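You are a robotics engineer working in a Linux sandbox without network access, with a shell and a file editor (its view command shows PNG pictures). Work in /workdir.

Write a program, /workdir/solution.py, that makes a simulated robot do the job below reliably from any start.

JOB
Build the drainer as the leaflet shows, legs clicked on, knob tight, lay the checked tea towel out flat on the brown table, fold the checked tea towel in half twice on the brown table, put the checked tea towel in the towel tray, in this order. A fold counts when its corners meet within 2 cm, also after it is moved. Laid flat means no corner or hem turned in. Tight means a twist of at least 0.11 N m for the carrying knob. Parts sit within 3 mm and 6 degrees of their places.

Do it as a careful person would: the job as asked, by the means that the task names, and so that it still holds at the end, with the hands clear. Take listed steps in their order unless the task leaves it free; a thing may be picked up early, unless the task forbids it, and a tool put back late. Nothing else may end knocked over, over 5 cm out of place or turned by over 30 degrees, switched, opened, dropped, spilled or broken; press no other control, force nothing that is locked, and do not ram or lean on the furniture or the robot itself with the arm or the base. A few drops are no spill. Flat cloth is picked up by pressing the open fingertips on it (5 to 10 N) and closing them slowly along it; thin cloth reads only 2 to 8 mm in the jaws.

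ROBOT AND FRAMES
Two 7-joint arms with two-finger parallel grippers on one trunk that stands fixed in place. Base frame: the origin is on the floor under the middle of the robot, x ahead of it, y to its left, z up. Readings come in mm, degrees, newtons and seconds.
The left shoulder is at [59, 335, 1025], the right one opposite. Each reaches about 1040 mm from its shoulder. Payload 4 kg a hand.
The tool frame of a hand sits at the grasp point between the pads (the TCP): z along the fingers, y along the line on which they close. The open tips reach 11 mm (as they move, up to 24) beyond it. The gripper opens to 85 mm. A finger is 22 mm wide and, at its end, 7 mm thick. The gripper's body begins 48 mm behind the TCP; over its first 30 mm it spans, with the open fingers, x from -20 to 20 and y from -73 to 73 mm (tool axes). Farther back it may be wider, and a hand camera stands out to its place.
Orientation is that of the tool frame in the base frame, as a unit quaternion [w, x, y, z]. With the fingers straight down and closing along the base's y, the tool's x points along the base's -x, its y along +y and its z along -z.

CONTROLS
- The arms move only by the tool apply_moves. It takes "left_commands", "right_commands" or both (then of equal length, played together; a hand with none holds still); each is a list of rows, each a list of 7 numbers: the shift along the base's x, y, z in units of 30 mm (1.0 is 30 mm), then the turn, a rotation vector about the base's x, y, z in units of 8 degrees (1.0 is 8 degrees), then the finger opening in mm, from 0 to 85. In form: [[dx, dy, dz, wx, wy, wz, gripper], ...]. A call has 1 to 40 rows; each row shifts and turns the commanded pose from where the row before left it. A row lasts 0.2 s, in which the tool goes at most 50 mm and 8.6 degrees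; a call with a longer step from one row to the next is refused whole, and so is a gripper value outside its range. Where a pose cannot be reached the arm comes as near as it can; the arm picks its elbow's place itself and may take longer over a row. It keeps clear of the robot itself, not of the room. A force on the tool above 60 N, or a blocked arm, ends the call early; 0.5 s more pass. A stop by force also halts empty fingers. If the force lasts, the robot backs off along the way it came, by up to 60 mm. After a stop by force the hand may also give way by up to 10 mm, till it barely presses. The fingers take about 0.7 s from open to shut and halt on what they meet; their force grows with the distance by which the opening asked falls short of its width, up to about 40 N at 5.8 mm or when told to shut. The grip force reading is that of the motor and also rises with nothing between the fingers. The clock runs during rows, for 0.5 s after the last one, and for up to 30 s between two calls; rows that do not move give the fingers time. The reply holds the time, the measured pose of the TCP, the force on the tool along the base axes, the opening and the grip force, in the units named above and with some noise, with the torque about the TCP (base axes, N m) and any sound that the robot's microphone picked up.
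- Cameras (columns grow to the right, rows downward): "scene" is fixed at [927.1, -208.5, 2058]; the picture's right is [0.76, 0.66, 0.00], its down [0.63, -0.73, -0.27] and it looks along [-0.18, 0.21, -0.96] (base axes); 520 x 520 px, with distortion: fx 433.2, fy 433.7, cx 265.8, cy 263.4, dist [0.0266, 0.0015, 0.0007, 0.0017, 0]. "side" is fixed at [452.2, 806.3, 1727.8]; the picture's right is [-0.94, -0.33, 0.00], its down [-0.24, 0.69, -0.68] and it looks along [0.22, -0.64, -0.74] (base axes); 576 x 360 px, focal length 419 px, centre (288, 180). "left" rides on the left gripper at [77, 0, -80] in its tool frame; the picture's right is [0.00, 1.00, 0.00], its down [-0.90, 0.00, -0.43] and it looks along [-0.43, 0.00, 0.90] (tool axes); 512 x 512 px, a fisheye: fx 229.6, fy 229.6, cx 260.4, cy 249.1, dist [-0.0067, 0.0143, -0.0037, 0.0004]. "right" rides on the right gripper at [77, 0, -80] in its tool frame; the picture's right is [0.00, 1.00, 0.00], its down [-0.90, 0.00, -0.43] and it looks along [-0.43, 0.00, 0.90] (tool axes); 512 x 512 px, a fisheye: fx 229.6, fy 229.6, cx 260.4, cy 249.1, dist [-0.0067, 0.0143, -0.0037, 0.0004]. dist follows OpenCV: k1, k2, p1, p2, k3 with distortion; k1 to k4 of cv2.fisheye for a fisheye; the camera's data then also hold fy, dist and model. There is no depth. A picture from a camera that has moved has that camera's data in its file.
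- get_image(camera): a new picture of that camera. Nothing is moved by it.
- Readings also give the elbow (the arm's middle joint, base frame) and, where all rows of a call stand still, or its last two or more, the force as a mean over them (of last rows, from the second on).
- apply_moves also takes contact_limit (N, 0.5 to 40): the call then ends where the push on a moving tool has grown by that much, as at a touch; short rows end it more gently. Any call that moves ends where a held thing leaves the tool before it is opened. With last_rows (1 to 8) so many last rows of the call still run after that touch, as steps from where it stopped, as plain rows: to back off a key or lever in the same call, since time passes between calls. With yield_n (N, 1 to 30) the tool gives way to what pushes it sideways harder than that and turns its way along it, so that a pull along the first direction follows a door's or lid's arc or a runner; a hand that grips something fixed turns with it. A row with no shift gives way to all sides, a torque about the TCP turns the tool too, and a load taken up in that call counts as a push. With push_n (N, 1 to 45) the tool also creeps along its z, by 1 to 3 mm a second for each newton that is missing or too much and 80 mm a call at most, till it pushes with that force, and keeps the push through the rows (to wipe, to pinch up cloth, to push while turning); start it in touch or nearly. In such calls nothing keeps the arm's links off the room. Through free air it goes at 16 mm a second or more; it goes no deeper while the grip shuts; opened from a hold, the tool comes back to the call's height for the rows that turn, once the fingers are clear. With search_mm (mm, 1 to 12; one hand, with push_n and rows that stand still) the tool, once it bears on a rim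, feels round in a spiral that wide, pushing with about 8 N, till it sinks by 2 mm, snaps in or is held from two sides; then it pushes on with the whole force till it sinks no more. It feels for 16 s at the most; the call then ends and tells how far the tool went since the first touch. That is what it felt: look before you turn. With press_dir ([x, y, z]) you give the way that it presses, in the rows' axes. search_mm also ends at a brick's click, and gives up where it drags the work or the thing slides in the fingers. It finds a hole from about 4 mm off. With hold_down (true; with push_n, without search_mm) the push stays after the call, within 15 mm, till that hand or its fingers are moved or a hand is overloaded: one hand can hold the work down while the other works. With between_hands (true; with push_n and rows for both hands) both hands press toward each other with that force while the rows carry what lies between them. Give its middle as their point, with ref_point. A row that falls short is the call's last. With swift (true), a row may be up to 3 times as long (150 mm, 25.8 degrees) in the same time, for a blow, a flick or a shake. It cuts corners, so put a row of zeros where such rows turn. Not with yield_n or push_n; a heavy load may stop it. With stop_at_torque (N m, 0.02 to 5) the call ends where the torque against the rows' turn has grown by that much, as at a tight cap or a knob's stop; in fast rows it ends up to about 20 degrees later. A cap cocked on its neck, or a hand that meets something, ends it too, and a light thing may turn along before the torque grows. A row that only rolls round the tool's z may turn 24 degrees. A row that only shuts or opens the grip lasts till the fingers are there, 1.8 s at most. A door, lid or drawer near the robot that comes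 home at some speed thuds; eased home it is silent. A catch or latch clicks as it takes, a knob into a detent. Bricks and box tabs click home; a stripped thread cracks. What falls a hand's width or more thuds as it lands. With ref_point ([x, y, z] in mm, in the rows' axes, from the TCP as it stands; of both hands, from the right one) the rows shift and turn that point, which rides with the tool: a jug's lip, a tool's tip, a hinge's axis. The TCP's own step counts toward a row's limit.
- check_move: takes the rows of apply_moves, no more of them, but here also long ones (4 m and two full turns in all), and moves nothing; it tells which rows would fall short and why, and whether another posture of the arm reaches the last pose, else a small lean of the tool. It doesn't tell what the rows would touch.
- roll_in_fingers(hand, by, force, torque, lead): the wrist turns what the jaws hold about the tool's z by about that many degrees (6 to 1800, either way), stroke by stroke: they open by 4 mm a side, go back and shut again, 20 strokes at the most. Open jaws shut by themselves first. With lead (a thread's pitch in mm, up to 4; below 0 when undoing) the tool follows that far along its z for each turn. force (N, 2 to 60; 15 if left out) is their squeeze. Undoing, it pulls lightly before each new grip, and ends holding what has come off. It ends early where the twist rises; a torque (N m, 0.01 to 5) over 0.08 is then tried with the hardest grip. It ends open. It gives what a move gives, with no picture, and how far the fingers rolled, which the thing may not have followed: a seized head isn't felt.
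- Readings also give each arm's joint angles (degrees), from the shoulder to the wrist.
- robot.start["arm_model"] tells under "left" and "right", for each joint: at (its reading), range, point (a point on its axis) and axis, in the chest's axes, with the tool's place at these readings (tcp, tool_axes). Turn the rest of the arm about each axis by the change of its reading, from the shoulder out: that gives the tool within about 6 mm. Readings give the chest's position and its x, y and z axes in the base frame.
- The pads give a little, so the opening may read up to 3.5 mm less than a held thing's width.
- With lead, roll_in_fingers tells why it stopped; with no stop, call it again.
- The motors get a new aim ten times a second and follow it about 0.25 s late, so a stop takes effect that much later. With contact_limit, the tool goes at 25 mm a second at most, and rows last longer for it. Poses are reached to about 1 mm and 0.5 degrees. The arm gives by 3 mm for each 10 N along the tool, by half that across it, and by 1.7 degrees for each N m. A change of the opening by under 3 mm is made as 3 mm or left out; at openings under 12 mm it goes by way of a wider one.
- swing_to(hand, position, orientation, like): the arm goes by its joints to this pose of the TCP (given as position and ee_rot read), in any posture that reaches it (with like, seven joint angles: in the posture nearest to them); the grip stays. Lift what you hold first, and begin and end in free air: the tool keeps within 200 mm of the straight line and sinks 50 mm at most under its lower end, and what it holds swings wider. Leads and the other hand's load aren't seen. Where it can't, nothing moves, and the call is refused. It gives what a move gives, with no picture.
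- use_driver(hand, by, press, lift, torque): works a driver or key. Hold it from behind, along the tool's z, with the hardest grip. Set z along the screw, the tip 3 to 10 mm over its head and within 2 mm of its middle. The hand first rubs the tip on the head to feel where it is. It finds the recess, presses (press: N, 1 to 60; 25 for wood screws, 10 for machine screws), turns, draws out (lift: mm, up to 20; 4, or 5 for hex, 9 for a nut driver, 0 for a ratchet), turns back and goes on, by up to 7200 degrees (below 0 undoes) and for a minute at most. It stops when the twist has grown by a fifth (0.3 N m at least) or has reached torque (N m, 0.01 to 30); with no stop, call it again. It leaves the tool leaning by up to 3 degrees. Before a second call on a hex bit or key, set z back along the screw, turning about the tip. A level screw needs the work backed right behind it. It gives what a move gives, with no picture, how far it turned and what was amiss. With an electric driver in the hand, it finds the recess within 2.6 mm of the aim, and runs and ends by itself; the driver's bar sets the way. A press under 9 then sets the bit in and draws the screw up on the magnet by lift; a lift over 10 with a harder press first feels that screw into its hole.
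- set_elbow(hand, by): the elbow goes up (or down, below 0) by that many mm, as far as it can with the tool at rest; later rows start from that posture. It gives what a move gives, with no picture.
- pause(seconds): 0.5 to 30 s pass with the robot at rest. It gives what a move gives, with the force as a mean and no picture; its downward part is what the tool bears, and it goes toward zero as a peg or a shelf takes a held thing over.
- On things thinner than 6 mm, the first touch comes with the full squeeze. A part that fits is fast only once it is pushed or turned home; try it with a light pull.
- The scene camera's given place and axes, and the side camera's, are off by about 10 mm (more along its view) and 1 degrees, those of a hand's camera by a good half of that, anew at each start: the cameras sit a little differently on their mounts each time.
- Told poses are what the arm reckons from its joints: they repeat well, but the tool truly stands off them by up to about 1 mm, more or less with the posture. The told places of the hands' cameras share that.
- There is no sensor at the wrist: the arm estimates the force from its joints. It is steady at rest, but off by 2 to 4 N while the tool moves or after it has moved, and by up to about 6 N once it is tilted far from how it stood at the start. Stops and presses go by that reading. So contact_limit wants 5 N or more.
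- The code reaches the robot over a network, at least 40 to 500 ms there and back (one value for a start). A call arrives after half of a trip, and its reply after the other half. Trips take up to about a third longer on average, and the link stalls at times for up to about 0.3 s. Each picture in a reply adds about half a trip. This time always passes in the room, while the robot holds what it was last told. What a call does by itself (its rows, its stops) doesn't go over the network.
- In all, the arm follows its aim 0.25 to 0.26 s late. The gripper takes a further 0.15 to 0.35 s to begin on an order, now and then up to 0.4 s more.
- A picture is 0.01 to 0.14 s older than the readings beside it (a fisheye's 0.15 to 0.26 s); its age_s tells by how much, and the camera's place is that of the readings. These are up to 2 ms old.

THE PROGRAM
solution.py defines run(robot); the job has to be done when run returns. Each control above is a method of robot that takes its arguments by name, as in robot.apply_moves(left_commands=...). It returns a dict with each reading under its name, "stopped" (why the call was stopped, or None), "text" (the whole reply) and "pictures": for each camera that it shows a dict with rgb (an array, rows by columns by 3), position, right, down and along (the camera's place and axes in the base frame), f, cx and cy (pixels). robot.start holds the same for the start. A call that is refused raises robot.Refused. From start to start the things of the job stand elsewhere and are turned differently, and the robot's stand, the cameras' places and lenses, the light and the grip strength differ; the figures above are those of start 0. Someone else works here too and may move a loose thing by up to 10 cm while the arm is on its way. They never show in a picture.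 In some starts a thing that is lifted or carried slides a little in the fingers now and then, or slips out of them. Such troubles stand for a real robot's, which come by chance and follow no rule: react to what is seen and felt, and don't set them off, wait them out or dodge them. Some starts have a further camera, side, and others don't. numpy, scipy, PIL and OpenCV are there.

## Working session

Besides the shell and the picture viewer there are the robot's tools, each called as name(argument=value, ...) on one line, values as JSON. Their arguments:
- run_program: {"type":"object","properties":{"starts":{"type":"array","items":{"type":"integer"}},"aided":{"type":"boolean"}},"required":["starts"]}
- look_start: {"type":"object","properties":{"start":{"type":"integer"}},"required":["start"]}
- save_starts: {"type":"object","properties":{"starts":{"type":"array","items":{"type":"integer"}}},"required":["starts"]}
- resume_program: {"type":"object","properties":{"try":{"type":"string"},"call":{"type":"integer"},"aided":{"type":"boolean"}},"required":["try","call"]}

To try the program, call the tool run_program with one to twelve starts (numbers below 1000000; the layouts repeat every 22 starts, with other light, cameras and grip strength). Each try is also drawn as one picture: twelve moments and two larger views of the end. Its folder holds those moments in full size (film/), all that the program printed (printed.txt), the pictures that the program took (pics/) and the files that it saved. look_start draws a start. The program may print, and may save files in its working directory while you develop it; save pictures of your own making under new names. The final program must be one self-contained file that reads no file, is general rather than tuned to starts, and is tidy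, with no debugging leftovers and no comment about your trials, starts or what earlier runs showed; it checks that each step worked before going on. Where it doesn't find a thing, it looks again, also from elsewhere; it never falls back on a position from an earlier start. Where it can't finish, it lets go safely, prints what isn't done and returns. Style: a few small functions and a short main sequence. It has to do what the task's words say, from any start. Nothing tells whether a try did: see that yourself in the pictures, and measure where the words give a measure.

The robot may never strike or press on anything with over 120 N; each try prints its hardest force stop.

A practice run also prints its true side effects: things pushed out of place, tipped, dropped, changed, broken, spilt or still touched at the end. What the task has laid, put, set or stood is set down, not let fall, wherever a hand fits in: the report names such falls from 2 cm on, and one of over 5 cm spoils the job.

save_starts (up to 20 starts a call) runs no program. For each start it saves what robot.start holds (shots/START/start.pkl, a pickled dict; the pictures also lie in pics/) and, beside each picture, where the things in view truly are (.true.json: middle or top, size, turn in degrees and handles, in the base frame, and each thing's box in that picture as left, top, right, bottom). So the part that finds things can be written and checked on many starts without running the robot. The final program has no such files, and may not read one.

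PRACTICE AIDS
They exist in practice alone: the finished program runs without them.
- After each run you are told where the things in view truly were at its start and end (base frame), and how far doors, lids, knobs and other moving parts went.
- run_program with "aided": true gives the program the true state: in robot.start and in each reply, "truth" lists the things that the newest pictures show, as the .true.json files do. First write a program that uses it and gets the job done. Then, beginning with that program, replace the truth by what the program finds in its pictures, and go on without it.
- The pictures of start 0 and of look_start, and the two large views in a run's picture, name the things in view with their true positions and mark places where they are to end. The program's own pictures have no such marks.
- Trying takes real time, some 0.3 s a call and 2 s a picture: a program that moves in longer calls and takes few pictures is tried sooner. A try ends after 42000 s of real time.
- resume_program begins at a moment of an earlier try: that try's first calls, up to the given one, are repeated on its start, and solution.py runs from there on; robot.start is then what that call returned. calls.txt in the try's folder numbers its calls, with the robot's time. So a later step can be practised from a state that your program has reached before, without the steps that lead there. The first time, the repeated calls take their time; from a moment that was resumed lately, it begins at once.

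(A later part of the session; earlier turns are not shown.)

run_program(starts=[212,213,214,215,216,217,218,219,220,221,222,223], aided=true)

```text
start 212: the program ran to its end; ended at 1677 s after 934 calls; force stops 0; side effects: red towel is still touched; picture: runs/028_start212/film.png
truly, at the start (base frame, mm): drainer base middle [608.0, 363.0, 754.0], turned -80.0 degrees; hole plate middle [816.0, 372.0, 755.0], turned -90.0 degrees; cutlery cup middle [722.0, 223.0, 789.0], turned -89.0 degrees; cutlery cup middle [707.0, 136.0, 789.0], turned -73.0 degrees; cutlery cup middle [687.0, 25.0, 789.0], turned -70.0 degrees; cutlery cup middle [683.0, -106.0, 789.0], turned -94.0 degrees; marker ring middle [617.0, -59.0, 744.0], turned -113.0 degrees; drainer leg middle [594.0, 210.0, 773.0], turned -68.0 degrees; drainer leg middle [540.0, 233.0, 773.0], turned -60.0 degrees; drainer leg middle [655.0, 239.0, 773.0], turned -88.0 degrees; drainer leg middle [579.0, 43.0, 773.0], turned -126.0 degrees; carrying knob middle [612.0, 95.0, 773.0], turned -74.0 degrees; checked tea towel middle [820.0, -42.0, 759.0], its own corners [[788.0, -34.0, 741.0], [814.0, -189.0, 741.0], [760.0, 1.0, 767.0], [782.0, 147.0, 746.0]], 17% lying open; brown table top [810.0, -10.0, 740.0], turned -90.0 degrees; towel tray top [695.0, -420.0, 744.0], turned -90.0 degrees
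truly, at the end (base frame, mm): drainer base middle [608.0, 363.0, 754.0], turned -80.0 degrees; hole plate middle [608.0, 363.0, 828.0], turned -80.0 degrees; cutlery cup middle [637.0, 401.0, 797.0], turned -69.0 degrees; cutlery cup middle [647.0, 335.0, 797.0], turned -41.0 degrees; cutlery cup middle [569.0, 389.0, 797.0], turned -74.0 degrees; cutlery cup middle [581.0, 324.0, 797.0], turned -96.0 degrees; marker ring middle [609.0, 362.0, 823.0], turned -48.0 degrees; drainer leg middle [530.0, 418.0, 789.0], turned -110.0 degrees; drainer leg middle [687.0, 307.0, 789.0], turned -38.0 degrees; drainer leg middle [664.0, 441.0, 789.0], turned -161.0 degrees; drainer leg middle [553.0, 284.0, 789.0], turned -127.0 degrees; carrying knob middle [608.0, 363.0, 865.0], turned -68.0 degrees; checked tea towel middle [598.0, -31.0, 730.0], its own corners [[489.0, -193.0, 665.0], [500.0, 217.0, 651.0], [775.0, 222.0, 741.0], [738.0, -274.0, 748.0]], 73% lying open; brown table top [810.0, -10.0, 740.0], turned -90.0 degrees; towel tray top [695.0, -420.0, 744.0], turned -90.0 degrees; towel tray middle [695.0, -420.0, 755.0], turned -90.0 degrees
built 926.3
ERROR TimeoutError('cap')
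t 1676.7

start 213: the program ran to its end; ended at 844 s after 577 calls; force stops 0; side effects: none; picture: runs/028_start213/film.png
truly, at the start (base frame, mm): drainer base middle [622.0, 400.0, 754.0], turned -83.0 degrees; hole plate middle [812.0, 355.0, 755.0], turned -89.0 degrees; cutlery cup middle [753.0, 220.0, 789.0], turned -86.0 degrees; cutlery cup middle [673.0, 115.0, 789.0], turned -123.0 degrees; cutlery cup middle [675.0, 31.0, 789.0], turned -109.0 degrees; cutlery cup middle [716.0, -141.0, 789.0], turned -71.0 degrees; marker ring middle [565.0, -116.0, 744.0], turned -69.0 degrees; drainer leg middle [662.0, 246.0, 773.0], turned -60.0 degrees; drainer leg middle [607.0, 260.0, 773.0], turned -106.0 degrees; drainer leg middle [605.0, 80.0, 773.0], turned -72.0 degrees; drainer leg middle [615.0, -20.0, 773.0], turned -66.0 degrees; carrying knob middle [634.0, -72.0, 773.0], turned -110.0 degrees; checked tea towel middle [820.0, -42.0, 759.0], its own corners [[788.0, -34.0, 741.0], [814.0, -189.0, 741.0], [760.0, 1.0, 767.0], [782.0, 147.0, 746.0]], 17% lying open; brown table top [810.0, -10.0, 740.0], turned -90.0 degrees; towel tray top [695.0, -420.0, 744.0], turned -90.0 degrees
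truly, at the end (base frame, mm): drainer base middle [622.0, 400.0, 754.0], turned -83.0 degrees; hole plate middle [622.0, 400.0, 828.0], turned -83.0 degrees; cutlery cup middle [753.0, 220.0, 789.0], turned -86.0 degrees; cutlery cup middle [673.0, 115.0, 789.0], turned -123.0 degrees; cutlery cup middle [675.0, 31.0, 789.0], turned -109.0 degrees; cutlery cup middle [716.0, -141.0, 789.0], turned -71.0 degrees; marker ring middle [624.0, 334.0, 757.0], turned 98.0 degrees; drainer leg middle [697.0, 341.0, 789.0], turned -47.0 degrees; drainer leg middle [681.0, 476.0, 789.0], turned -100.0 degrees; drainer leg middle [546.0, 460.0, 789.0], turned -97.0 degrees; drainer leg middle [562.0, 325.0, 789.0], turned -76.0 degrees; carrying knob middle [634.0, -72.0, 773.0], turned -110.0 degrees; checked tea towel middle [820.0, -42.0, 759.0], its own corners [[788.0, -34.0, 741.0], [814.0, -189.0, 741.0], [760.0, 1.0, 767.0], [782.0, 147.0, 746.0]], 17% lying open; brown table top [810.0, -10.0, 740.0], turned -90.0 degrees; towel tray top [695.0, -420.0, 744.0], turned -90.0 degrees; towel tray middle [695.0, -420.0, 755.0], turned -90.0 degrees
drainer failed cap 834.7
ERROR KeyError('centre')
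t 842.4

start 214: the program ran to its end; ended at 1371 s after 768 calls; force stops 0; side effects: none; picture: runs/028_start214/film.png
truly, at the start (base frame, mm): drainer base middle [618.0, 418.0, 754.0], turned -100.0 degrees; hole plate middle [812.0, 379.0, 755.0], turned -93.0 degrees; cutlery cup middle [708.0, 165.0, 789.0], turned -66.0 degrees; cutlery cup middle [624.0, 180.0, 789.0], turned -95.0 degrees; cutlery cup middle [624.0, 37.0, 789.0], turned -106.0 degrees; cutlery cup middle [652.0, -111.0, 789.0], turned -68.0 degrees; marker ring middle [553.0, -57.0, 744.0], turned -89.0 degrees; drainer leg middle [594.0, 123.0, 773.0], turned -83.0 degrees; drainer leg middle [590.0, 245.0, 773.0], turned -76.0 degrees; drainer leg middle [523.0, 144.0, 773.0], turned -80.0 degrees; drainer leg middle [532.0, 74.0, 773.0], turned -98.0 degrees; carrying knob middle [558.0, 16.0, 773.0], turned -76.0 degrees; checked tea towel middle [820.0, -42.0, 759.0], its own corners [[788.0, -34.0, 741.0], [814.0, -189.0, 741.0], [760.0, 1.0, 767.0], [782.0, 147.0, 746.0]], 17% lying open; brown table top [810.0, -10.0, 740.0], turned -90.0 degrees; towel tray top [695.0, -420.0, 744.0], turned -90.0 degrees; towel tray middle [695.0, -420.0, 755.0], turned -90.0 degrees
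truly, at the end (base frame, mm): drainer base middle [618.0, 418.0, 754.0], turned -100.0 degrees; hole plate middle [619.0, 418.0, 828.0], turned -100.0 degrees; cutlery cup middle [658.0, 444.0, 797.0], turned -70.0 degrees; cutlery cup middle [645.0, 378.0, 797.0], turned -87.0 degrees; cutlery cup middle [592.0, 458.0, 797.0], turned -101.0 degrees; cutlery cup middle [580.0, 389.0, 797.0], turned -124.0 degrees; marker ring middle [619.0, 418.0, 823.0], turned -79.0 degrees; drainer leg middle [564.0, 497.0, 789.0], turned -42.0 degrees; drainer leg middle [697.0, 473.0, 789.0], turned -128.0 degrees; drainer leg middle [673.0, 339.0, 789.0], turned -67.0 degrees; drainer leg middle [539.0, 363.0, 789.0], turned -100.0 degrees; carrying knob middle [619.0, 418.0, 865.0], turned -112.0 degrees; checked tea towel middle [696.0, -430.0, 747.0], its own corners [[565.0, -507.0, 749.0], [565.0, -511.0, 748.0], [564.0, -515.0, 747.0], [573.0, -511.0, 750.0]], 26% lying open; brown table top [810.0, -10.0, 740.0], turned -90.0 degrees; towel tray top [694.0, -420.0, 744.0], turned -90.0 degrees; towel tray middle [694.0, -420.0, 755.0], turned -90.0 degrees
built 990.7
towel done
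t 1370.6

start 215: the program ran to its end; ended at 1694 s after 884 calls; force stops 0; side effects: red towel is still touched; picture: runs/028_start215/film.png
truly, at the start (base frame, mm): drainer base middle [616.0, 348.0, 754.0], turned -99.0 degrees; hole plate middle [813.0, 370.0, 755.0], turned -88.0 degrees; cutlery cup middle [681.0, 200.0, 789.0], turned -96.0 degrees; cutlery cup middle [615.0, 127.0, 789.0], turned -84.0 degrees; cutlery cup middle [682.0, 32.0, 789.0], turned -79.0 degrees; cutlery cup middle [714.0, -74.0, 789.0], turned -123.0 degrees; marker ring middle [563.0, 63.0, 744.0], turned -90.0 degrees; drainer leg middle [597.0, 193.0, 773.0], turned -89.0 degrees; drainer leg middle [560.0, 169.0, 773.0], turned -78.0 degrees; drainer leg middle [546.0, 133.0, 773.0], turned -98.0 degrees; drainer leg middle [682.0, 94.0, 773.0], turned -118.0 degrees; carrying knob middle [566.0, 7.0, 773.0], turned -108.0 degrees; checked tea towel middle [820.0, -42.0, 759.0], its own corners [[788.0, -34.0, 741.0], [814.0, -189.0, 741.0], [760.0, 1.0, 767.0], [782.0, 147.0, 746.0]], 17% lying open; brown table top [810.0, -10.0, 740.0], turned -90.0 degrees; towel tray top [695.0, -420.0, 744.0], turned -90.0 degrees
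truly, at the end (base frame, mm): drainer base middle [616.0, 349.0, 754.0], turned -99.0 degrees; hole plate middle [616.0, 349.0, 828.0], turned -99.0 degrees; cutlery cup middle [656.0, 377.0, 797.0], turned -94.0 degrees; cutlery cup middle [578.0, 320.0, 797.0], turned 88.0 degrees; cutlery cup middle [590.0, 389.0, 797.0], turned -80.0 degrees; cutlery cup middle [634.0, -3.0, 766.0], turned -178.0 degrees; marker ring middle [616.0, 349.0, 823.0], turned -67.0 degrees; drainer leg middle [694.0, 404.0, 789.0], turned 163.0 degrees; drainer leg middle [672.0, 270.0, 789.0], turned -61.0 degrees; drainer leg middle [560.0, 427.0, 789.0], turned -111.0 degrees; drainer leg middle [538.0, 293.0, 789.0], turned 163.0 degrees; carrying knob middle [616.0, 349.0, 865.0], turned -119.0 degrees; checked tea towel middle [660.0, -53.0, 743.0], its own corners [[499.0, 133.0, 664.0], [822.0, 68.0, 741.0], [860.0, -245.0, 744.0], [486.0, -219.0, 681.0]], 71% lying open; brown table top [810.0, -10.0, 740.0], turned -90.0 degrees; towel tray top [695.0, -420.0, 744.0], turned -90.0 degrees; towel tray middle [695.0, -420.0, 755.0], turned -90.0 degrees
built 943.2
ERROR TimeoutError('cap')
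t 1694.2

start 216: the program ran to its end; ended at 2491 s after 1481 calls; force stops 0; side effects: none; picture: runs/028_start216/film.png
truly, at the start (base frame, mm): drainer base middle [614.0, 362.0, 754.0], turned -96.0 degrees; hole plate middle [810.0, 387.0, 755.0], turned -88.0 degrees; cutlery cup middle [711.0, 114.0, 789.0], turned -94.0 degrees; cutlery cup middle [609.0, 108.0, 789.0], turned -87.0 degrees; cutlery cup middle [622.0, 37.0, 789.0], turned -87.0 degrees; cutlery cup middle [714.0, -56.0, 789.0], turned -65.0 degrees; marker ring middle [623.0, -82.0, 744.0], turned -111.0 degrees; drainer leg middle [615.0, 206.0, 773.0], turned -115.0 degrees; drainer leg middle [533.0, 189.0, 773.0], turned -129.0 degrees; drainer leg middle [613.0, 167.0, 773.0], turned -99.0 degrees; drainer leg middle [684.0, 54.0, 773.0], turned -73.0 degrees; carrying knob middle [553.0, 23.0, 773.0], turned -90.0 degrees; checked tea towel middle [820.0, -42.0, 759.0], its own corners [[788.0, -34.0, 741.0], [814.0, -189.0, 741.0], [760.0, 1.0, 767.0], [782.0, 147.0, 746.0]], 17% lying open; brown table top [810.0, -10.0, 740.0], turned -90.0 degrees; towel tray top [695.0, -420.0, 744.0], turned -90.0 degrees
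truly, at the end (base frame, mm): drainer base middle [614.0, 362.0, 754.0], turned -96.0 degrees; hole plate middle [810.0, 387.0, 755.0], turned -88.0 degrees; cutlery cup middle [711.0, 114.0, 789.0], turned -94.0 degrees; cutlery cup middle [609.0, 108.0, 789.0], turned -87.0 degrees; cutlery cup middle [622.0, 37.0, 789.0], turned -87.0 degrees; cutlery cup middle [714.0, -56.0, 789.0], turned -65.0 degrees; marker ring middle [623.0, -82.0, 744.0], turned -111.0 degrees; drainer leg middle [673.0, 384.0, 756.0], turned 166.0 degrees; drainer leg middle [688.0, 423.0, 789.0], turned -128.0 degrees; drainer leg middle [674.0, 288.0, 789.0], turned -63.0 degrees; drainer leg middle [553.0, 437.0, 789.0], turned -50.0 degrees; carrying knob middle [553.0, 23.0, 773.0], turned -90.0 degrees; checked tea towel middle [820.0, -42.0, 759.0], its own corners [[788.0, -34.0, 741.0], [814.0, -189.0, 741.0], [760.0, 1.0, 767.0], [782.0, 147.0, 746.0]], 17% lying open; brown table top [810.0, -10.0, 740.0], turned -90.0 degrees; towel tray top [695.0, -420.0, 744.0], turned -90.0 degrees; towel tray middle [695.0, -420.0, 755.0], turned -90.0 degrees
drainer failed a leg is lost 2483.9
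t 2491.0

start 217: the program ran to its end; ended at 988 s after 794 calls; force stops 0; side effects: none; picture: runs/028_start217/film.png
truly, at the start (base frame, mm): drainer base middle [614.0, 406.0, 754.0], turned -84.0 degrees; hole plate middle [817.0, 376.0, 755.0], turned -84.0 degrees; cutlery cup middle [711.0, 206.0, 789.0], turned -69.0 degrees; cutlery cup middle [636.0, 123.0, 789.0], turned -75.0 degrees; cutlery cup middle [713.0, 98.0, 789.0], turned -90.0 degrees; cutlery cup middle [653.0, -121.0, 789.0], turned -111.0 degrees; marker ring middle [596.0, -49.0, 744.0], turned -72.0 degrees; drainer leg middle [593.0, 234.0, 773.0], turned -121.0 degrees; drainer leg middle [530.0, 199.0, 773.0], turned -105.0 degrees; drainer leg middle [565.0, 168.0, 773.0], turned -104.0 degrees; drainer leg middle [681.0, -3.0, 773.0], turned -67.0 degrees; carrying knob middle [599.0, 10.0, 773.0], turned -84.0 degrees; checked tea towel middle [820.0, -42.0, 759.0], its own corners [[788.0, -34.0, 741.0], [814.0, -189.0, 741.0], [760.0, 1.0, 767.0], [782.0, 147.0, 746.0]], 17% lying open; brown table top [810.0, -10.0, 740.0], turned -90.0 degrees; towel tray top [695.0, -420.0, 744.0], turned -90.0 degrees; towel tray middle [695.0, -420.0, 755.0], turned -90.0 degrees
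truly, at the end (base frame, mm): drainer base middle [614.0, 406.0, 754.0], turned -84.0 degrees; hole plate middle [615.0, 406.0, 828.0], turned -84.0 degrees; cutlery cup middle [711.0, 206.0, 789.0], turned -69.0 degrees; cutlery cup middle [636.0, 124.0, 789.0], turned -76.0 degrees; cutlery cup middle [713.0, 98.0, 789.0], turned -90.0 degrees; cutlery cup middle [653.0, -121.0, 789.0], turned -111.0 degrees; marker ring middle [615.0, 406.0, 823.0], turned -54.0 degrees; drainer leg middle [675.0, 481.0, 789.0], turned -123.0 degrees; drainer leg middle [689.0, 346.0, 789.0], turned -81.0 degrees; drainer leg middle [540.0, 467.0, 789.0], turned -99.0 degrees; drainer leg middle [554.0, 332.0, 789.0], turned -100.0 degrees; carrying knob middle [620.0, 357.0, 765.0], turned 18.0 degrees; checked tea towel middle [820.0, -42.0, 759.0], its own corners [[788.0, -34.0, 741.0], [814.0, -189.0, 741.0], [760.0, 1.0, 767.0], [782.0, 147.0, 746.0]], 17% lying open; brown table top [810.0, -10.0, 740.0], turned -90.0 degrees; towel tray top [695.0, -420.0, 744.0], turned -90.0 degrees; towel tray middle [695.0, -420.0, 755.0], turned -90.0 degrees
drainer failed cap 982.9
ERROR KeyError('centre')
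t 987.5

start 218: the program ran to its end; ended at 1692 s after 725 calls; force stops 0; side effects: none; picture: runs/028_start218/film.png
truly, at the start (base frame, mm): drainer base middle [614.0, 421.0, 754.0], turned -99.0 degrees; hole plate middle [818.0, 348.0, 755.0], turned -89.0 degrees; cutlery cup middle [723.0, 211.0, 789.0], turned -71.0 degrees; cutlery cup middle [662.0, 120.0, 789.0], turned -81.0 degrees; cutlery cup middle [706.0, -39.0, 789.0], turned -99.0 degrees; cutlery cup middle [678.0, 44.0, 789.0], turned -92.0 degrees; marker ring middle [633.0, -123.0, 744.0], turned -87.0 degrees; drainer leg middle [632.0, 192.0, 773.0], turned -120.0 degrees; drainer leg middle [627.0, 274.0, 773.0], turned -62.0 degrees; drainer leg middle [589.0, 228.0, 773.0], turned -81.0 degrees; drainer leg middle [602.0, 147.0, 773.0], turned -100.0 degrees; carrying knob middle [615.0, -35.0, 773.0], turned -97.0 degrees; checked tea towel middle [820.0, -42.0, 759.0], its own corners [[788.0, -34.0, 741.0], [814.0, -189.0, 741.0], [760.0, 1.0, 767.0], [782.0, 147.0, 746.0]], 17% lying open; towel tray top [695.0, -420.0, 744.0], turned -90.0 degrees; towel tray middle [695.0, -420.0, 755.0], turned -90.0 degrees
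truly, at the end (base frame, mm): drainer base middle [614.0, 421.0, 754.0], turned -100.0 degrees; hole plate middle [614.0, 421.0, 828.0], turned -99.0 degrees; cutlery cup middle [652.0, 449.0, 797.0], turned -71.0 degrees; cutlery cup middle [642.0, 382.0, 797.0], turned -70.0 degrees; cutlery cup middle [575.0, 394.0, 797.0], turned 117.0 degrees; cutlery cup middle [586.0, 461.0, 797.0], turned 94.0 degrees; marker ring middle [614.0, 421.0, 823.0], turned 20.0 degrees; drainer leg middle [559.0, 500.0, 789.0], turned -136.0 degrees; drainer leg middle [693.0, 477.0, 789.0], turned -66.0 degrees; drainer leg middle [670.0, 343.0, 789.0], turned -80.0 degrees; drainer leg middle [536.0, 366.0, 789.0], turned -69.0 degrees; carrying knob middle [614.0, 421.0, 865.0], turned -151.0 degrees; checked tea towel middle [696.0, -426.0, 747.0], its own corners [[569.0, -512.0, 749.0], [570.0, -516.0, 747.0], [573.0, -519.0, 745.0], [573.0, -515.0, 751.0]], 27% lying open; brown table top [810.0, -10.0, 740.0], turned -90.0 degrees; towel tray top [695.0, -420.0, 744.0], turned -90.0 degrees; towel tray middle [695.0, -420.0, 755.0], turned -90.0 degrees
built 1156.0
towel done
t 1691.3

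start 219: the program ran to its end; ended at 1396 s after 781 calls; force stops 0; side effects: none; picture: runs/028_start219/film.png
truly, at the start (base frame, mm): drainer base middle [614.0, 411.0, 754.0], turned -75.0 degrees; hole plate middle [811.0, 269.0, 755.0], turned -91.0 degrees; cutlery cup middle [655.0, 260.0, 789.0], turned -101.0 degrees; cutlery cup middle [705.0, 33.0, 789.0], turned -97.0 degrees; cutlery cup middle [671.0, 124.0, 789.0], turned -90.0 degrees; cutlery cup middle [620.0, 52.0, 789.0], turned -99.0 degrees; marker ring middle [580.0, -81.0, 744.0], turned -88.0 degrees; drainer leg middle [566.0, 243.0, 773.0], turned -120.0 degrees; drainer leg middle [549.0, 164.0, 773.0], turned -54.0 degrees; drainer leg middle [546.0, 15.0, 773.0], turned -93.0 degrees; drainer leg middle [668.0, -34.0, 773.0], turned -96.0 degrees; carrying knob middle [639.0, -95.0, 773.0], turned -59.0 degrees; checked tea towel middle [820.0, -42.0, 759.0], its own corners [[788.0, -34.0, 741.0], [814.0, -189.0, 741.0], [760.0, 1.0, 767.0], [782.0, 147.0, 746.0]], 17% lying open; brown table top [810.0, -10.0, 740.0], turned -90.0 degrees; towel tray top [695.0, -420.0, 744.0], turned -90.0 degrees; towel tray middle [695.0, -420.0, 755.0], turned -90.0 degrees
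truly, at the end (base frame, mm): drainer base middle [614.0, 411.0, 754.0], turned -75.0 degrees; hole plate middle [614.0, 411.0, 828.0], turned -75.0 degrees; cutlery cup middle [638.0, 451.0, 797.0], turned -100.0 degrees; cutlery cup middle [591.0, 368.0, 797.0], turned 8.0 degrees; cutlery cup middle [657.0, 386.0, 797.0], turned -62.0 degrees; cutlery cup middle [573.0, 436.0, 797.0], turned -104.0 degrees; marker ring middle [614.0, 410.0, 823.0], turned -85.0 degrees; drainer leg middle [663.0, 494.0, 789.0], turned -111.0 degrees; drainer leg middle [697.0, 362.0, 789.0], turned -19.0 degrees; drainer leg middle [531.0, 459.0, 789.0], turned -108.0 degrees; drainer leg middle [565.0, 328.0, 789.0], turned -23.0 degrees; carrying knob middle [614.0, 411.0, 865.0], turned -62.0 degrees; checked tea towel middle [694.0, -424.0, 747.0], its own corners [[565.0, -504.0, 748.0], [565.0, -510.0, 746.0], [568.0, -513.0, 745.0], [569.0, -507.0, 752.0]], 26% lying open; brown table top [810.0, -10.0, 740.0], turned -90.0 degrees; towel tray top [695.0, -420.0, 744.0], turned -90.0 degrees; towel tray middle [695.0, -420.0, 755.0], turned -90.0 degrees
built 1009.3
towel done
t 1395.3

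start 220: the program ran to its end; ended at 1550 s after 826 calls; force stops 0; side effects: none; picture: runs/028_start220/film.png
truly, at the start (base frame, mm): drainer base middle [610.0, 358.0, 754.0], turned -99.0 degrees; hole plate middle [809.0, 374.0, 755.0], turned -88.0 degrees; cutlery cup middle [725.0, 188.0, 789.0], turned -90.0 degrees; cutlery cup middle [617.0, 175.0, 789.0], turned -103.0 degrees; cutlery cup middle [708.0, 84.0, 789.0], turned -92.0 degrees; cutlery cup middle [652.0, -84.0, 789.0], turned -70.0 degrees; marker ring middle [548.0, -72.0, 744.0], turned -97.0 degrees; drainer leg middle [673.0, 219.0, 773.0], turned -83.0 degrees; drainer leg middle [605.0, 56.0, 773.0], turned -85.0 degrees; drainer leg middle [572.0, 240.0, 773.0], turned -87.0 degrees; drainer leg middle [644.0, 44.0, 773.0], turned -126.0 degrees; carrying knob middle [608.0, -14.0, 773.0], turned -75.0 degrees; checked tea towel middle [820.0, -42.0, 759.0], its own corners [[788.0, -34.0, 741.0], [814.0, -189.0, 741.0], [760.0, 1.0, 767.0], [782.0, 147.0, 746.0]], 17% lying open; brown table top [810.0, -10.0, 740.0], turned -90.0 degrees; towel tray top [695.0, -420.0, 744.0], turned -90.0 degrees
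truly, at the end (base frame, mm): drainer base middle [610.0, 359.0, 754.0], turned -99.0 degrees; hole plate middle [610.0, 359.0, 828.0], turned -99.0 degrees; cutlery cup middle [582.0, 397.0, 797.0], turned -93.0 degrees; cutlery cup middle [649.0, 386.0, 797.0], turned -106.0 degrees; cutlery cup middle [638.0, 319.0, 797.0], turned -81.0 degrees; cutlery cup middle [571.0, 332.0, 797.0], turned -71.0 degrees; marker ring middle [610.0, 359.0, 823.0], turned -58.0 degrees; drainer leg middle [666.0, 280.0, 789.0], turned -18.0 degrees; drainer leg middle [554.0, 437.0, 789.0], turned -88.0 degrees; drainer leg middle [688.0, 415.0, 789.0], turned -135.0 degrees; drainer leg middle [531.0, 303.0, 789.0], turned 50.0 degrees; carrying knob middle [610.0, 359.0, 865.0], turned -70.0 degrees; checked tea towel middle [694.0, -424.0, 747.0], its own corners [[565.0, -509.0, 750.0], [567.0, -509.0, 748.0], [570.0, -513.0, 745.0], [571.0, -513.0, 753.0]], 26% lying open; brown table top [810.0, -10.0, 740.0], turned -90.0 degrees; towel tray top [695.0, -420.0, 744.0], turned -90.0 degrees; towel tray middle [695.0, -420.0, 755.0], turned -90.0 degrees
built 1083.8
towel done
t 1549.5

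start 221: the program ran to its end; ended at 963 s after 784 calls; force stops 0; side effects: none; picture: runs/028_start221/film.png
truly, at the start (base frame, mm): drainer base middle [622.0, 393.0, 754.0], turned -91.0 degrees; hole plate middle [807.0, 372.0, 755.0], turned -90.0 degrees; cutlery cup middle [752.0, 180.0, 789.0], turned -85.0 degrees; cutlery cup middle [640.0, 173.0, 789.0], turned -123.0 degrees; cutlery cup middle [665.0, 57.0, 789.0], turned -62.0 degrees; cutlery cup middle [656.0, -100.0, 789.0], turned -93.0 degrees; marker ring middle [584.0, -109.0, 744.0], turned -90.0 degrees; drainer leg middle [557.0, 236.0, 773.0], turned -95.0 degrees; drainer leg middle [523.0, 221.0, 773.0], turned -88.0 degrees; drainer leg middle [634.0, 268.0, 773.0], turned -105.0 degrees; drainer leg middle [660.0, -17.0, 773.0], turned -55.0 degrees; carrying knob middle [597.0, 55.0, 773.0], turned -92.0 degrees; checked tea towel middle [820.0, -42.0, 759.0], its own corners [[788.0, -34.0, 741.0], [814.0, -189.0, 741.0], [760.0, 1.0, 767.0], [782.0, 147.0, 746.0]], 17% lying open; brown table top [810.0, -10.0, 740.0], turned -90.0 degrees; towel tray top [695.0, -420.0, 744.0], turned -90.0 degrees; towel tray middle [695.0, -420.0, 755.0], turned -90.0 degrees
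truly, at the end (base frame, mm): drainer base middle [622.0, 393.0, 754.0], turned -91.0 degrees; hole plate middle [623.0, 393.0, 828.0], turned 179.0 degrees; cutlery cup middle [752.0, 180.0, 789.0], turned -85.0 degrees; cutlery cup middle [640.0, 172.0, 789.0], turned -123.0 degrees; cutlery cup middle [673.0, 57.0, 789.0], turned -62.0 degrees; cutlery cup middle [656.0, -100.0, 789.0], turned -93.0 degrees; marker ring middle [640.0, 177.0, 748.0], turned 37.0 degrees; drainer leg middle [689.0, 324.0, 789.0], turned -15.0 degrees; drainer leg middle [556.0, 463.0, 789.0], turned -84.0 degrees; drainer leg middle [692.0, 460.0, 789.0], turned -108.0 degrees; drainer leg middle [553.0, 327.0, 789.0], turned -78.0 degrees; carrying knob middle [599.0, 56.0, 773.0], turned -91.0 degrees; checked tea towel middle [820.0, -42.0, 759.0], its own corners [[788.0, -34.0, 741.0], [814.0, -189.0, 741.0], [760.0, 1.0, 767.0], [782.0, 147.0, 746.0]], 17% lying open; brown table top [810.0, -10.0, 740.0], turned -90.0 degrees; towel tray top [695.0, -420.0, 744.0], turned -90.0 degrees; towel tray middle [695.0, -420.0, 755.0], turned -90.0 degrees
drainer failed a ring is lost 957.6
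ERROR KeyError('centre')
t 963.1

start 222: the program ran to its end; ended at 1353 s after 757 calls; force stops 0; side effects: none; picture: runs/028_start222/film.png
truly, at the start (base frame, mm): drainer base middle [617.0, 394.0, 754.0], turned -93.0 degrees; hole plate middle [809.0, 345.0, 755.0], turned -97.0 degrees; cutlery cup middle [647.0, 204.0, 789.0], turned -64.0 degrees; cutlery cup middle [723.0, 116.0, 789.0], turned -85.0 degrees; cutlery cup middle [641.0, 85.0, 789.0], turned -87.0 degrees; cutlery cup middle [682.0, -132.0, 789.0], turned -86.0 degrees; marker ring middle [535.0, 45.0, 744.0], turned -74.0 degrees; drainer leg middle [534.0, 238.0, 773.0], turned -78.0 degrees; drainer leg middle [579.0, 164.0, 773.0], turned -55.0 degrees; drainer leg middle [536.0, 123.0, 773.0], turned -66.0 degrees; drainer leg middle [609.0, -37.0, 773.0], turned -59.0 degrees; carrying knob middle [651.0, 14.0, 773.0], turned -84.0 degrees; checked tea towel middle [820.0, -42.0, 759.0], its own corners [[788.0, -34.0, 741.0], [814.0, -189.0, 741.0], [760.0, 1.0, 767.0], [782.0, 147.0, 746.0]], 17% lying open; brown table top [810.0, -10.0, 740.0], turned -90.0 degrees; towel tray top [695.0, -420.0, 744.0], turned -90.0 degrees; towel tray middle [695.0, -420.0, 755.0], turned -90.0 degrees
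truly, at the end (base frame, mm): drainer base middle [618.0, 394.0, 754.0], turned -93.0 degrees; hole plate middle [617.0, 394.0, 828.0], turned -93.0 degrees; cutlery cup middle [585.0, 430.0, 797.0], turned -102.0 degrees; cutlery cup middle [654.0, 426.0, 797.0], turned -86.0 degrees; cutlery cup middle [648.0, 357.0, 797.0], turned 39.0 degrees; cutlery cup middle [582.0, 361.0, 797.0], turned 80.0 degrees; marker ring middle [616.0, 394.0, 823.0], turned -75.0 degrees; drainer leg middle [689.0, 458.0, 789.0], turned -81.0 degrees; drainer leg middle [681.0, 322.0, 789.0], turned 8.0 degrees; drainer leg middle [554.0, 466.0, 789.0], turned -59.0 degrees; drainer leg middle [546.0, 330.0, 789.0], turned -59.0 degrees; carrying knob middle [617.0, 394.0, 865.0], turned -86.0 degrees; checked tea towel middle [820.0, -42.0, 759.0], its own corners [[788.0, -34.0, 741.0], [814.0, -189.0, 741.0], [760.0, 1.0, 767.0], [780.0, 147.0, 743.0]], 17% lying open; brown table top [810.0, -10.0, 740.0], turned -90.0 degrees; towel tray top [695.0, -420.0, 744.0], turned -90.0 degrees
built 1316.1
UNFINISHED the tray is not to be found
t 1353.0

start 223: the program ran to its end; ended at 2317 s after 1176 calls; force stops 2, the hardest at 60 N; side effects: cd cup on the floor; picture: runs/028_start223/film.png
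truly, at the start (base frame, mm): drainer base middle [618.0, 369.0, 754.0], turned -92.0 degrees; hole plate middle [809.0, 372.0, 755.0], turned -88.0 degrees; cutlery cup middle [679.0, 214.0, 789.0], turned -74.0 degrees; cutlery cup middle [707.0, 41.0, 789.0], turned -75.0 degrees; cutlery cup middle [699.0, -43.0, 789.0], turned -92.0 degrees; cutlery cup middle [705.0, -135.0, 789.0], turned -71.0 degrees; marker ring middle [557.0, -126.0, 744.0], turned -111.0 degrees; drainer leg middle [543.0, 226.0, 773.0], turned -117.0 degrees; drainer leg middle [592.0, 142.0, 773.0], turned -73.0 degrees; drainer leg middle [561.0, 179.0, 773.0], turned -89.0 degrees; drainer leg middle [678.0, 121.0, 773.0], turned -54.0 degrees; carrying knob middle [559.0, 5.0, 773.0], turned -57.0 degrees; checked tea towel middle [820.0, -42.0, 759.0], its own corners [[788.0, -34.0, 741.0], [814.0, -189.0, 741.0], [760.0, 1.0, 767.0], [782.0, 147.0, 746.0]], 17% lying open; brown table top [810.0, -10.0, 740.0], turned -90.0 degrees; towel tray top [695.0, -420.0, 744.0], turned -90.0 degrees; towel tray middle [695.0, -420.0, 755.0], turned -90.0 degrees
truly, at the end (base frame, mm): drainer base middle [618.0, 369.0, 754.0], turned -92.0 degrees; hole plate middle [619.0, 369.0, 828.0], turned -92.0 degrees; cutlery cup middle [654.0, 401.0, 797.0], turned -72.0 degrees; cutlery cup middle [653.0, 334.0, 797.0], turned -88.0 degrees; cutlery cup middle [177.0, -350.0, 26.0], turned -170.0 degrees; cutlery cup middle [587.0, 403.0, 797.0], turned -67.0 degrees; marker ring middle [619.0, 369.0, 823.0], turned -111.0 degrees; drainer leg middle [689.0, 434.0, 789.0], turned -137.0 degrees; drainer leg middle [553.0, 439.0, 789.0], turned -81.0 degrees; drainer leg middle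 [684.0, 298.0, 789.0], turned -80.0 degrees; drainer leg middle [548.0, 303.0, 789.0], turned -80.0 degrees; carrying knob middle [619.0, 369.0, 865.0], turned 51.0 degrees; checked tea towel middle [821.0, -42.0, 758.0], its own corners [[788.0, -34.0, 741.0], [814.0, -189.0, 741.0], [762.0, 2.0, 760.0], [776.0, 144.0, 746.0]], 17% lying open; brown table top [810.0, -10.0, 740.0], turned -90.0 degrees; towel tray top [695.0, -420.0, 744.0], turned -90.0 degrees; towel tray middle [695.0, -420.0, 755.0], turned -90.0 degrees
drainer failed a cup is lost 2308.8
t 2316.3
```

```bash
cd /workdir; ls runs | grep 028; for s in 212 213 214 215 216 217; do echo "=== $s"; sh rl.sh 028 $s | cut -c1-900; done
```

```text
028_start212
028_start213
028_start214
028_start215
028_start216
028_start217
028_start218
028_start219
028_start220
028_start221
028_start222
028_start223
=== 212

DROP leg [654,237,885] t58 #34 f65 OK137 
DROP leg [630,249,901] t206 #143 thud f214 OK284 
DROP ring [630,101,866] t383 #278 thud f389 OK452 s[672,227,818,75,2,7] low1 OK733 s[630,84,818,297,3,-7] low-0 OK800 s[631,29,818,148,6,-4] low0 OK863 s[634,30,818,179,22,0] low0 OK924 
CLOTH t926 END 926
=== 213

DROP plate [660,392,865] t252 #147 true[666,384,771]/0 |[666,385,765,2,0,0] low-10 OK318 
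DROP ring [627,316,866] t351 #208 thud true[624,334,757]/164 f360 true[624,334,757]/164 f451 true[624,334,757]/164 f540 true[624,334,757]/164 f630 true[624,334,757]/164 f717 true[624,334,757]/164 f808 !!UNFINISHED cap !!TimeoutError: cap !!KeyError: 'centre' END 842
=== 214

DROP cup [645,342,993] t507 #226 thud f516 s[631,170,818,30,6,4] low-0 OK621 
DROP cup [626,65,949] t669 #342 thud true[563,-29,766]/90 f676 |[593,13,766,235,51,73] g(cup,[548,-51,756,235,21,31]) low-10 s[625,21,818,240,-26,-45] low-3 OK778 s[632,29,818,168,14,-3] low0 
DROP cup [629,29,864] t828 #455 true[710,0,766]/90 f836 |[661,18,766,338,-83,33] g(cup,[744,-15,754,158,13,-5]) low-10 s[637,130,754,100,2,-14] low1 f905 |[620,216,766,280,-15,88] g(cup,[634,138,755,100,-5,29]) low-9 s[631,19,820,100,10,-59] low-0 OK987 
CLOTH t991 END 991
=== 215
true[821,430,755]/0 |[821,431,743,1,0,0] low-0 OK280 
DROP knob [630,264,912] t345 #220 true[630,272,851]/0 f354 |[630,273,818,0,0,0] g(knob,[630,273,865,168,0,0]) low-10 s[616,2,787,208,0,0] low-1 OK437 
DROP cup [644,310,993] t703 #331 thud s[630,28,818,129,5,-6] low0 OK798 s[634,30,818,183,22,1] low0 
DROP cup [630,89,993] t857 #426 thud true[659,290,844]/70 true[634,-3,766]/90 f865 |[632,329,844,305,-51,73] g(cup,[680,261,832,125,-8,12]) low-9 s[624,191,822,220,57,48] low8 OK941 
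CLOTH t943 END 943
=== 216

DROP leg [657,327,901] t69 #35 thud true[673,384,756]/90 f79 |[664,359,748,0,0,0] g(leg,[664,359,784,167,0,0]) low-9 f114 |[665,358,748,0,0,0] g(leg,[665,358,784,167,0,0]) low-9 f147 |[665,358,748,0,0,0] g(leg,[665,358,784,167,0,0]) low-10 f178 |[665,359,748,0,0,0] g(leg,[665,359,784,167,0,0]) low-10 f211 |[665,359,748,0,0,0] g(leg,[665,359,784,167,0,0]) low-10 f244 |[664,359,748,0,0,0] g(leg,[664,359,784,167,0,0]) low-10 OK312 s[630,227,776,240,3,7] low0 
DROP leg [630,225,886] t421 #236 true[673,384,756]/90 f430 |[665,358,748,0,0,0] g(leg,[665,358,784,167,0,0]) low-10 f467 |[665,359,748,0,0,0] g(leg,[665,359,784,167,0,0]) low-9 f500 |[665,359,748,0,0,0] g(leg,[665,359,784,167,0,0]) low-10 f536 |[665,358,748,0,0,0] g(leg,[665,358,784,167,0,0]) low-9 f568 |[665,359,748,0,0,0] g(leg,[665,359,784,167,0,0]) low-10 f600 |[665,359,748,0,0,0] g(leg,[665,359,784,167,0,0]) low-10 OK658 true[673,384,756]/90 f725 |[665,359,748,0,0,0] g(leg,[665,359,784,167,0,0]) low-10 f760 |[665,358,748,0,0,0] g(leg,[665,358,784,167,0,0]) low-9 f792 |[665,359,748,0,0,0] g(leg,[665,359,784,167,0,0]) low-10 f825 |[665,359,748,0,0,0] g(leg,[665,359,784,167,0,0]) low-10 f856 |[666,359,748,0,0,0] g(leg,[666,359,784,167,0,0]) low-9 f889 |[665,359,748,0,0,0] g(leg,[665,359,784,167,0,0]) low-10 true[673,384,756]/90 f978 |[665,359,748,0,0,0] g(leg,[665,359,784,167,0,0]) low
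=== 217
s[631,239,776,146,6,-4] low-2 OK198 
DROP plate [818,374,828] t224 #159 true[816,376,755]/0 |[815,374,746,6,0,0] low1 OK261 
DROP ring [619,367,866] t284 #207 true[617,378,823]/0 f290 |[616,377,818,0,0,0] g(ring,[616,377,819,99,0,0]) low-9 s[574,212,741,79,0,0] low-0 
DROP ring [574,211,851] t339 #251 thud true[571,202,744]/0 f345 OK401 
DROP knob [630,87,912] t424 #332 thud true[644,296,753]/86 f430 |[666,320,754,228,60,66] g(knob,[632,283,749,228,30,33]) low-9 s[632,34,790,60,22,39] low0 
DROP knob [630,311,912] t499 #386 thud true[620,357,765]/79 f505 true[620,357,765]/79 f582 true[620,357,765]/79 f666 true[620,357,765]/79 f745 true[620,357,765]/79 f825 true[620,357,765]/79 f909 !!UNFINISHED cap !!TimeoutError: cap !!KeyError: 'centre' END 988
```

```bash
cd /workdir && for s in 218 219 220 221 222 223; do echo "=== $s"; sh rl.sh 028 $s | cut -c1-900; done
```

```text
=== 218
s[602,240,742,216,6,4] low-0 OK381 s[673,240,818,34,6,4] low-0 OK703 s[630,28,818,129,5,-6] low0 
DROP cup [630,234,993] t823 #331 thud true[617,106,766]/90 f832 |[609,54,766,83,-11,-89] g(cup,[619,132,756,83,-4,-37]) low-9 s[631,123,818,80,9,51] low-2 OK952 s[632,29,818,174,14,-1] low0 
DROP cup [629,29,928] t1022 #435 thud true[611,135,766]/90 true[586,461,797]/180 f1031 |[598,187,766,282,-18,88] g(cup,[615,109,755,282,-6,29]) low-9 s[631,19,820,280,10,-59] low-5 OK1153 
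CLOTH t1156 END 1156
=== 219
s[604,184,776,184,15,1] low0 OK214 s[589,141,787,148,6,-4] low-0 
DROP knob [615,412,912] t326 #229 true[627,359,831]/86 f333 |[620,393,832,283,-20,87] g(knob,[631,344,826,283,-8,37]) low-10 s[561,108,790,280,9,-51] low-1 OK399 
DROP cup [667,214,993] t655 #331 thud true[520,266,765]/91 f664 |[468,271,766,355,-89,7] g(cup,[552,266,759,177,-13,22]) low-9 s[635,244,824,222,55,50] low-2 OK750 
DROP cup [630,298,993] t778 #413 thud true[657,386,797]/180 f786 |[629,341,818,0,0,0] g(cup,[629,341,896,165,0,0]) low-9 s[630,72,818,165,0,0] low0 OK849 s[631,29,818,170,7,-1] low0 
DROP cup [630,76,971] t894 #500 thud true[496,-1,765]/91 true[657,386,797]/180 f901 |[535,34,766,223,65,61] g(cup,[477,-20,755,223,21,20]) low-9 s[628,19,820,260,-10,-59] low-3 OK1006 
CLOTH t1009 END 1009
=== 220

DROP leg [670,236,901] t100 #62 thud f108 OK188 
DROP leg [604,55,885] t217 #146 thud f226 OK309 
DROP leg [630,236,901] t339 #231 thud true[602,240,748]/90 f348 |[610,273,748,257,20,87] g(leg,[600,230,744,257,-3,-14]) low-10 s[548,81,744,200,-14,-5] low-1 f390 |[585,102,748,200,84,30] g(leg,[543,87,748,200,35,13]) low-9 s[587,71,784,20,48,17] low0 OK483 
DROP ring [547,-72,819] t540 #364 true[538,-73,744]/0 f548 OK616 s[631,44,818,32,6,4] low0 OK908 s[630,126,818,293,3,-7] low0 OK975 s[632,30,818,189,14,2] low0 OK1080 
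CLOTH t1084 END 1084
=== 221
s[643,238,776,264,0,-8] low-0 OK210 
DROP plate [698,385,864] t240 #162 true[631,393,807]/31 |[638,394,801,-6,31,0] low-10 OK300 s[575,-39,743,194,14,3] low0 
DROP ring [592,-11,856] t354 #240 thud true[625,34,744]/0 f361 true[625,34,744]/0 f483 
DROP ring [630,145,866] t588 #439 thud true[640,177,748]/180 f595 true[640,177,748]/180 f673 true[640,177,748]/180 f742 true[640,177,748]/180 f815 true[640,177,748]/180 f887 !!UNFINISHED a ring is lost !!KeyError: 'centre' END 963
=== 222

SLIP leg t149 #92 [630,228,924] thud f156 OK237 
DROP cup [671,323,993] t601 #284 thud true[654,372,851]/23 f609 |[656,382,818,0,0,0] g(cup,[656,382,896,169,0,0]) low-9 f641 |[656,390,818,0,0,0] g(cup,[656,390,896,170,0,0]) low-10 f670 |[652,399,818,0,0,0] g(cup,[652,399,896,171,0,0]) low-9 f697 |[648,338,844,86,-6,-89] g(cup,[654,424,832,266,0,0]) low-9 s[569,-72,754,60,0,0] low19 s[559,188,754,40,0,0] low-9 f749 |[638,259,766,220,68,57] g(cup,[578,209,756,220,29,24]) low-9 s[620,10,818,60,26,45] low-0 s[631,212,818,26,7,3] low0 OK865 
DROP cup [642,139,993] t895 #460 thud true[758,173,766]/90 f907 |[810,174,766,183,89,4] g(cup,[730,172,755,180,29,10]) low-10 s[626,76,820,250,-20,-56] low-1 OK1009 
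DROP cup [615,1,864] t1036 #547 true[596,-71,766]/90 true[648,357,797]/180 f1044 |[612,-20,766,253,26,86] g(cup,[589,-100,754,74,13,11]) low-9 s[626,19,822,70,-25,-70] low-2 OK1157 s[634,29,818,168,21,-4] low0 
DROP cup [630,241,993] t1212 #661 thud true[648,357,797]/180 true[649,110,766]/90 f1222 |[655,56,766,98,12,-89] g(cup,[644,135,755,98,4,-29]) low-9 s[631,152,820,80,10,59] low-4 OK1312 
CLOTH t1316 END 1316
=== 223
!!#71 148s l [683.2,298.7,780.2] OK148 !!#97 197s l [555.0,437.1,780.6] OK240 
DROP knob [559,5,833] t367 #195 true[540,-33,753]/86 f377 |[556,-4,754,242,42,79] g(knob,[532,-49,747,62,14,26]) low-9 s[636,32,791,200,56,20] low0 OK513 s[630,27,818,290,5,-14] low3 
DROP cup [632,60,960] t828 #338 thud true[768,48,771]/84 f839 |[819,34,766,165,86,-23] g(cup,[742,55,755,165,29,-7]) low-10 s[631,152,820,80,10,59] low-1 
SLIP cup t951 #401 [626,129,951] true[687,225,766]/90 f960 |[666,177,766,65,-38,-81] g(cup,[705,260,755,245,12,27]) low-9 s[651,67,755,240,15,26] low-0 f1031 |[659,78,766,240,45,77] g(cup,[620,11,757,240,22,39]) low-10 
SLIP cup t1096 #474 [612,-2,883] true[553,-9,766]/90 f1105 |[582,35,766,237,49,75] g(cup,[539,-31,755,237,16,25]) low-9 s[628,19,820,260,-10,-59] low-4 OK1240 s[631,28,818,134,10,-10] low0 
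DROP cup [630,269,993] t1314 #587 thud true[177,-350,26]/90 f1322 s[675,179,818,129,18,-23] low0 OK1463 true[177,-350,26]/90 f1522 true[177,-350,26]/90 f1634 true[177,-350,26]/90 f1746 true[177,-350,26]/90 f1857 true[177,-350,26]/90 f1969 true[177,-350,26]/90 f2086 true[177,-350,26]/90 f2203 !!UNFINISHED a cup is lost END 2316
```

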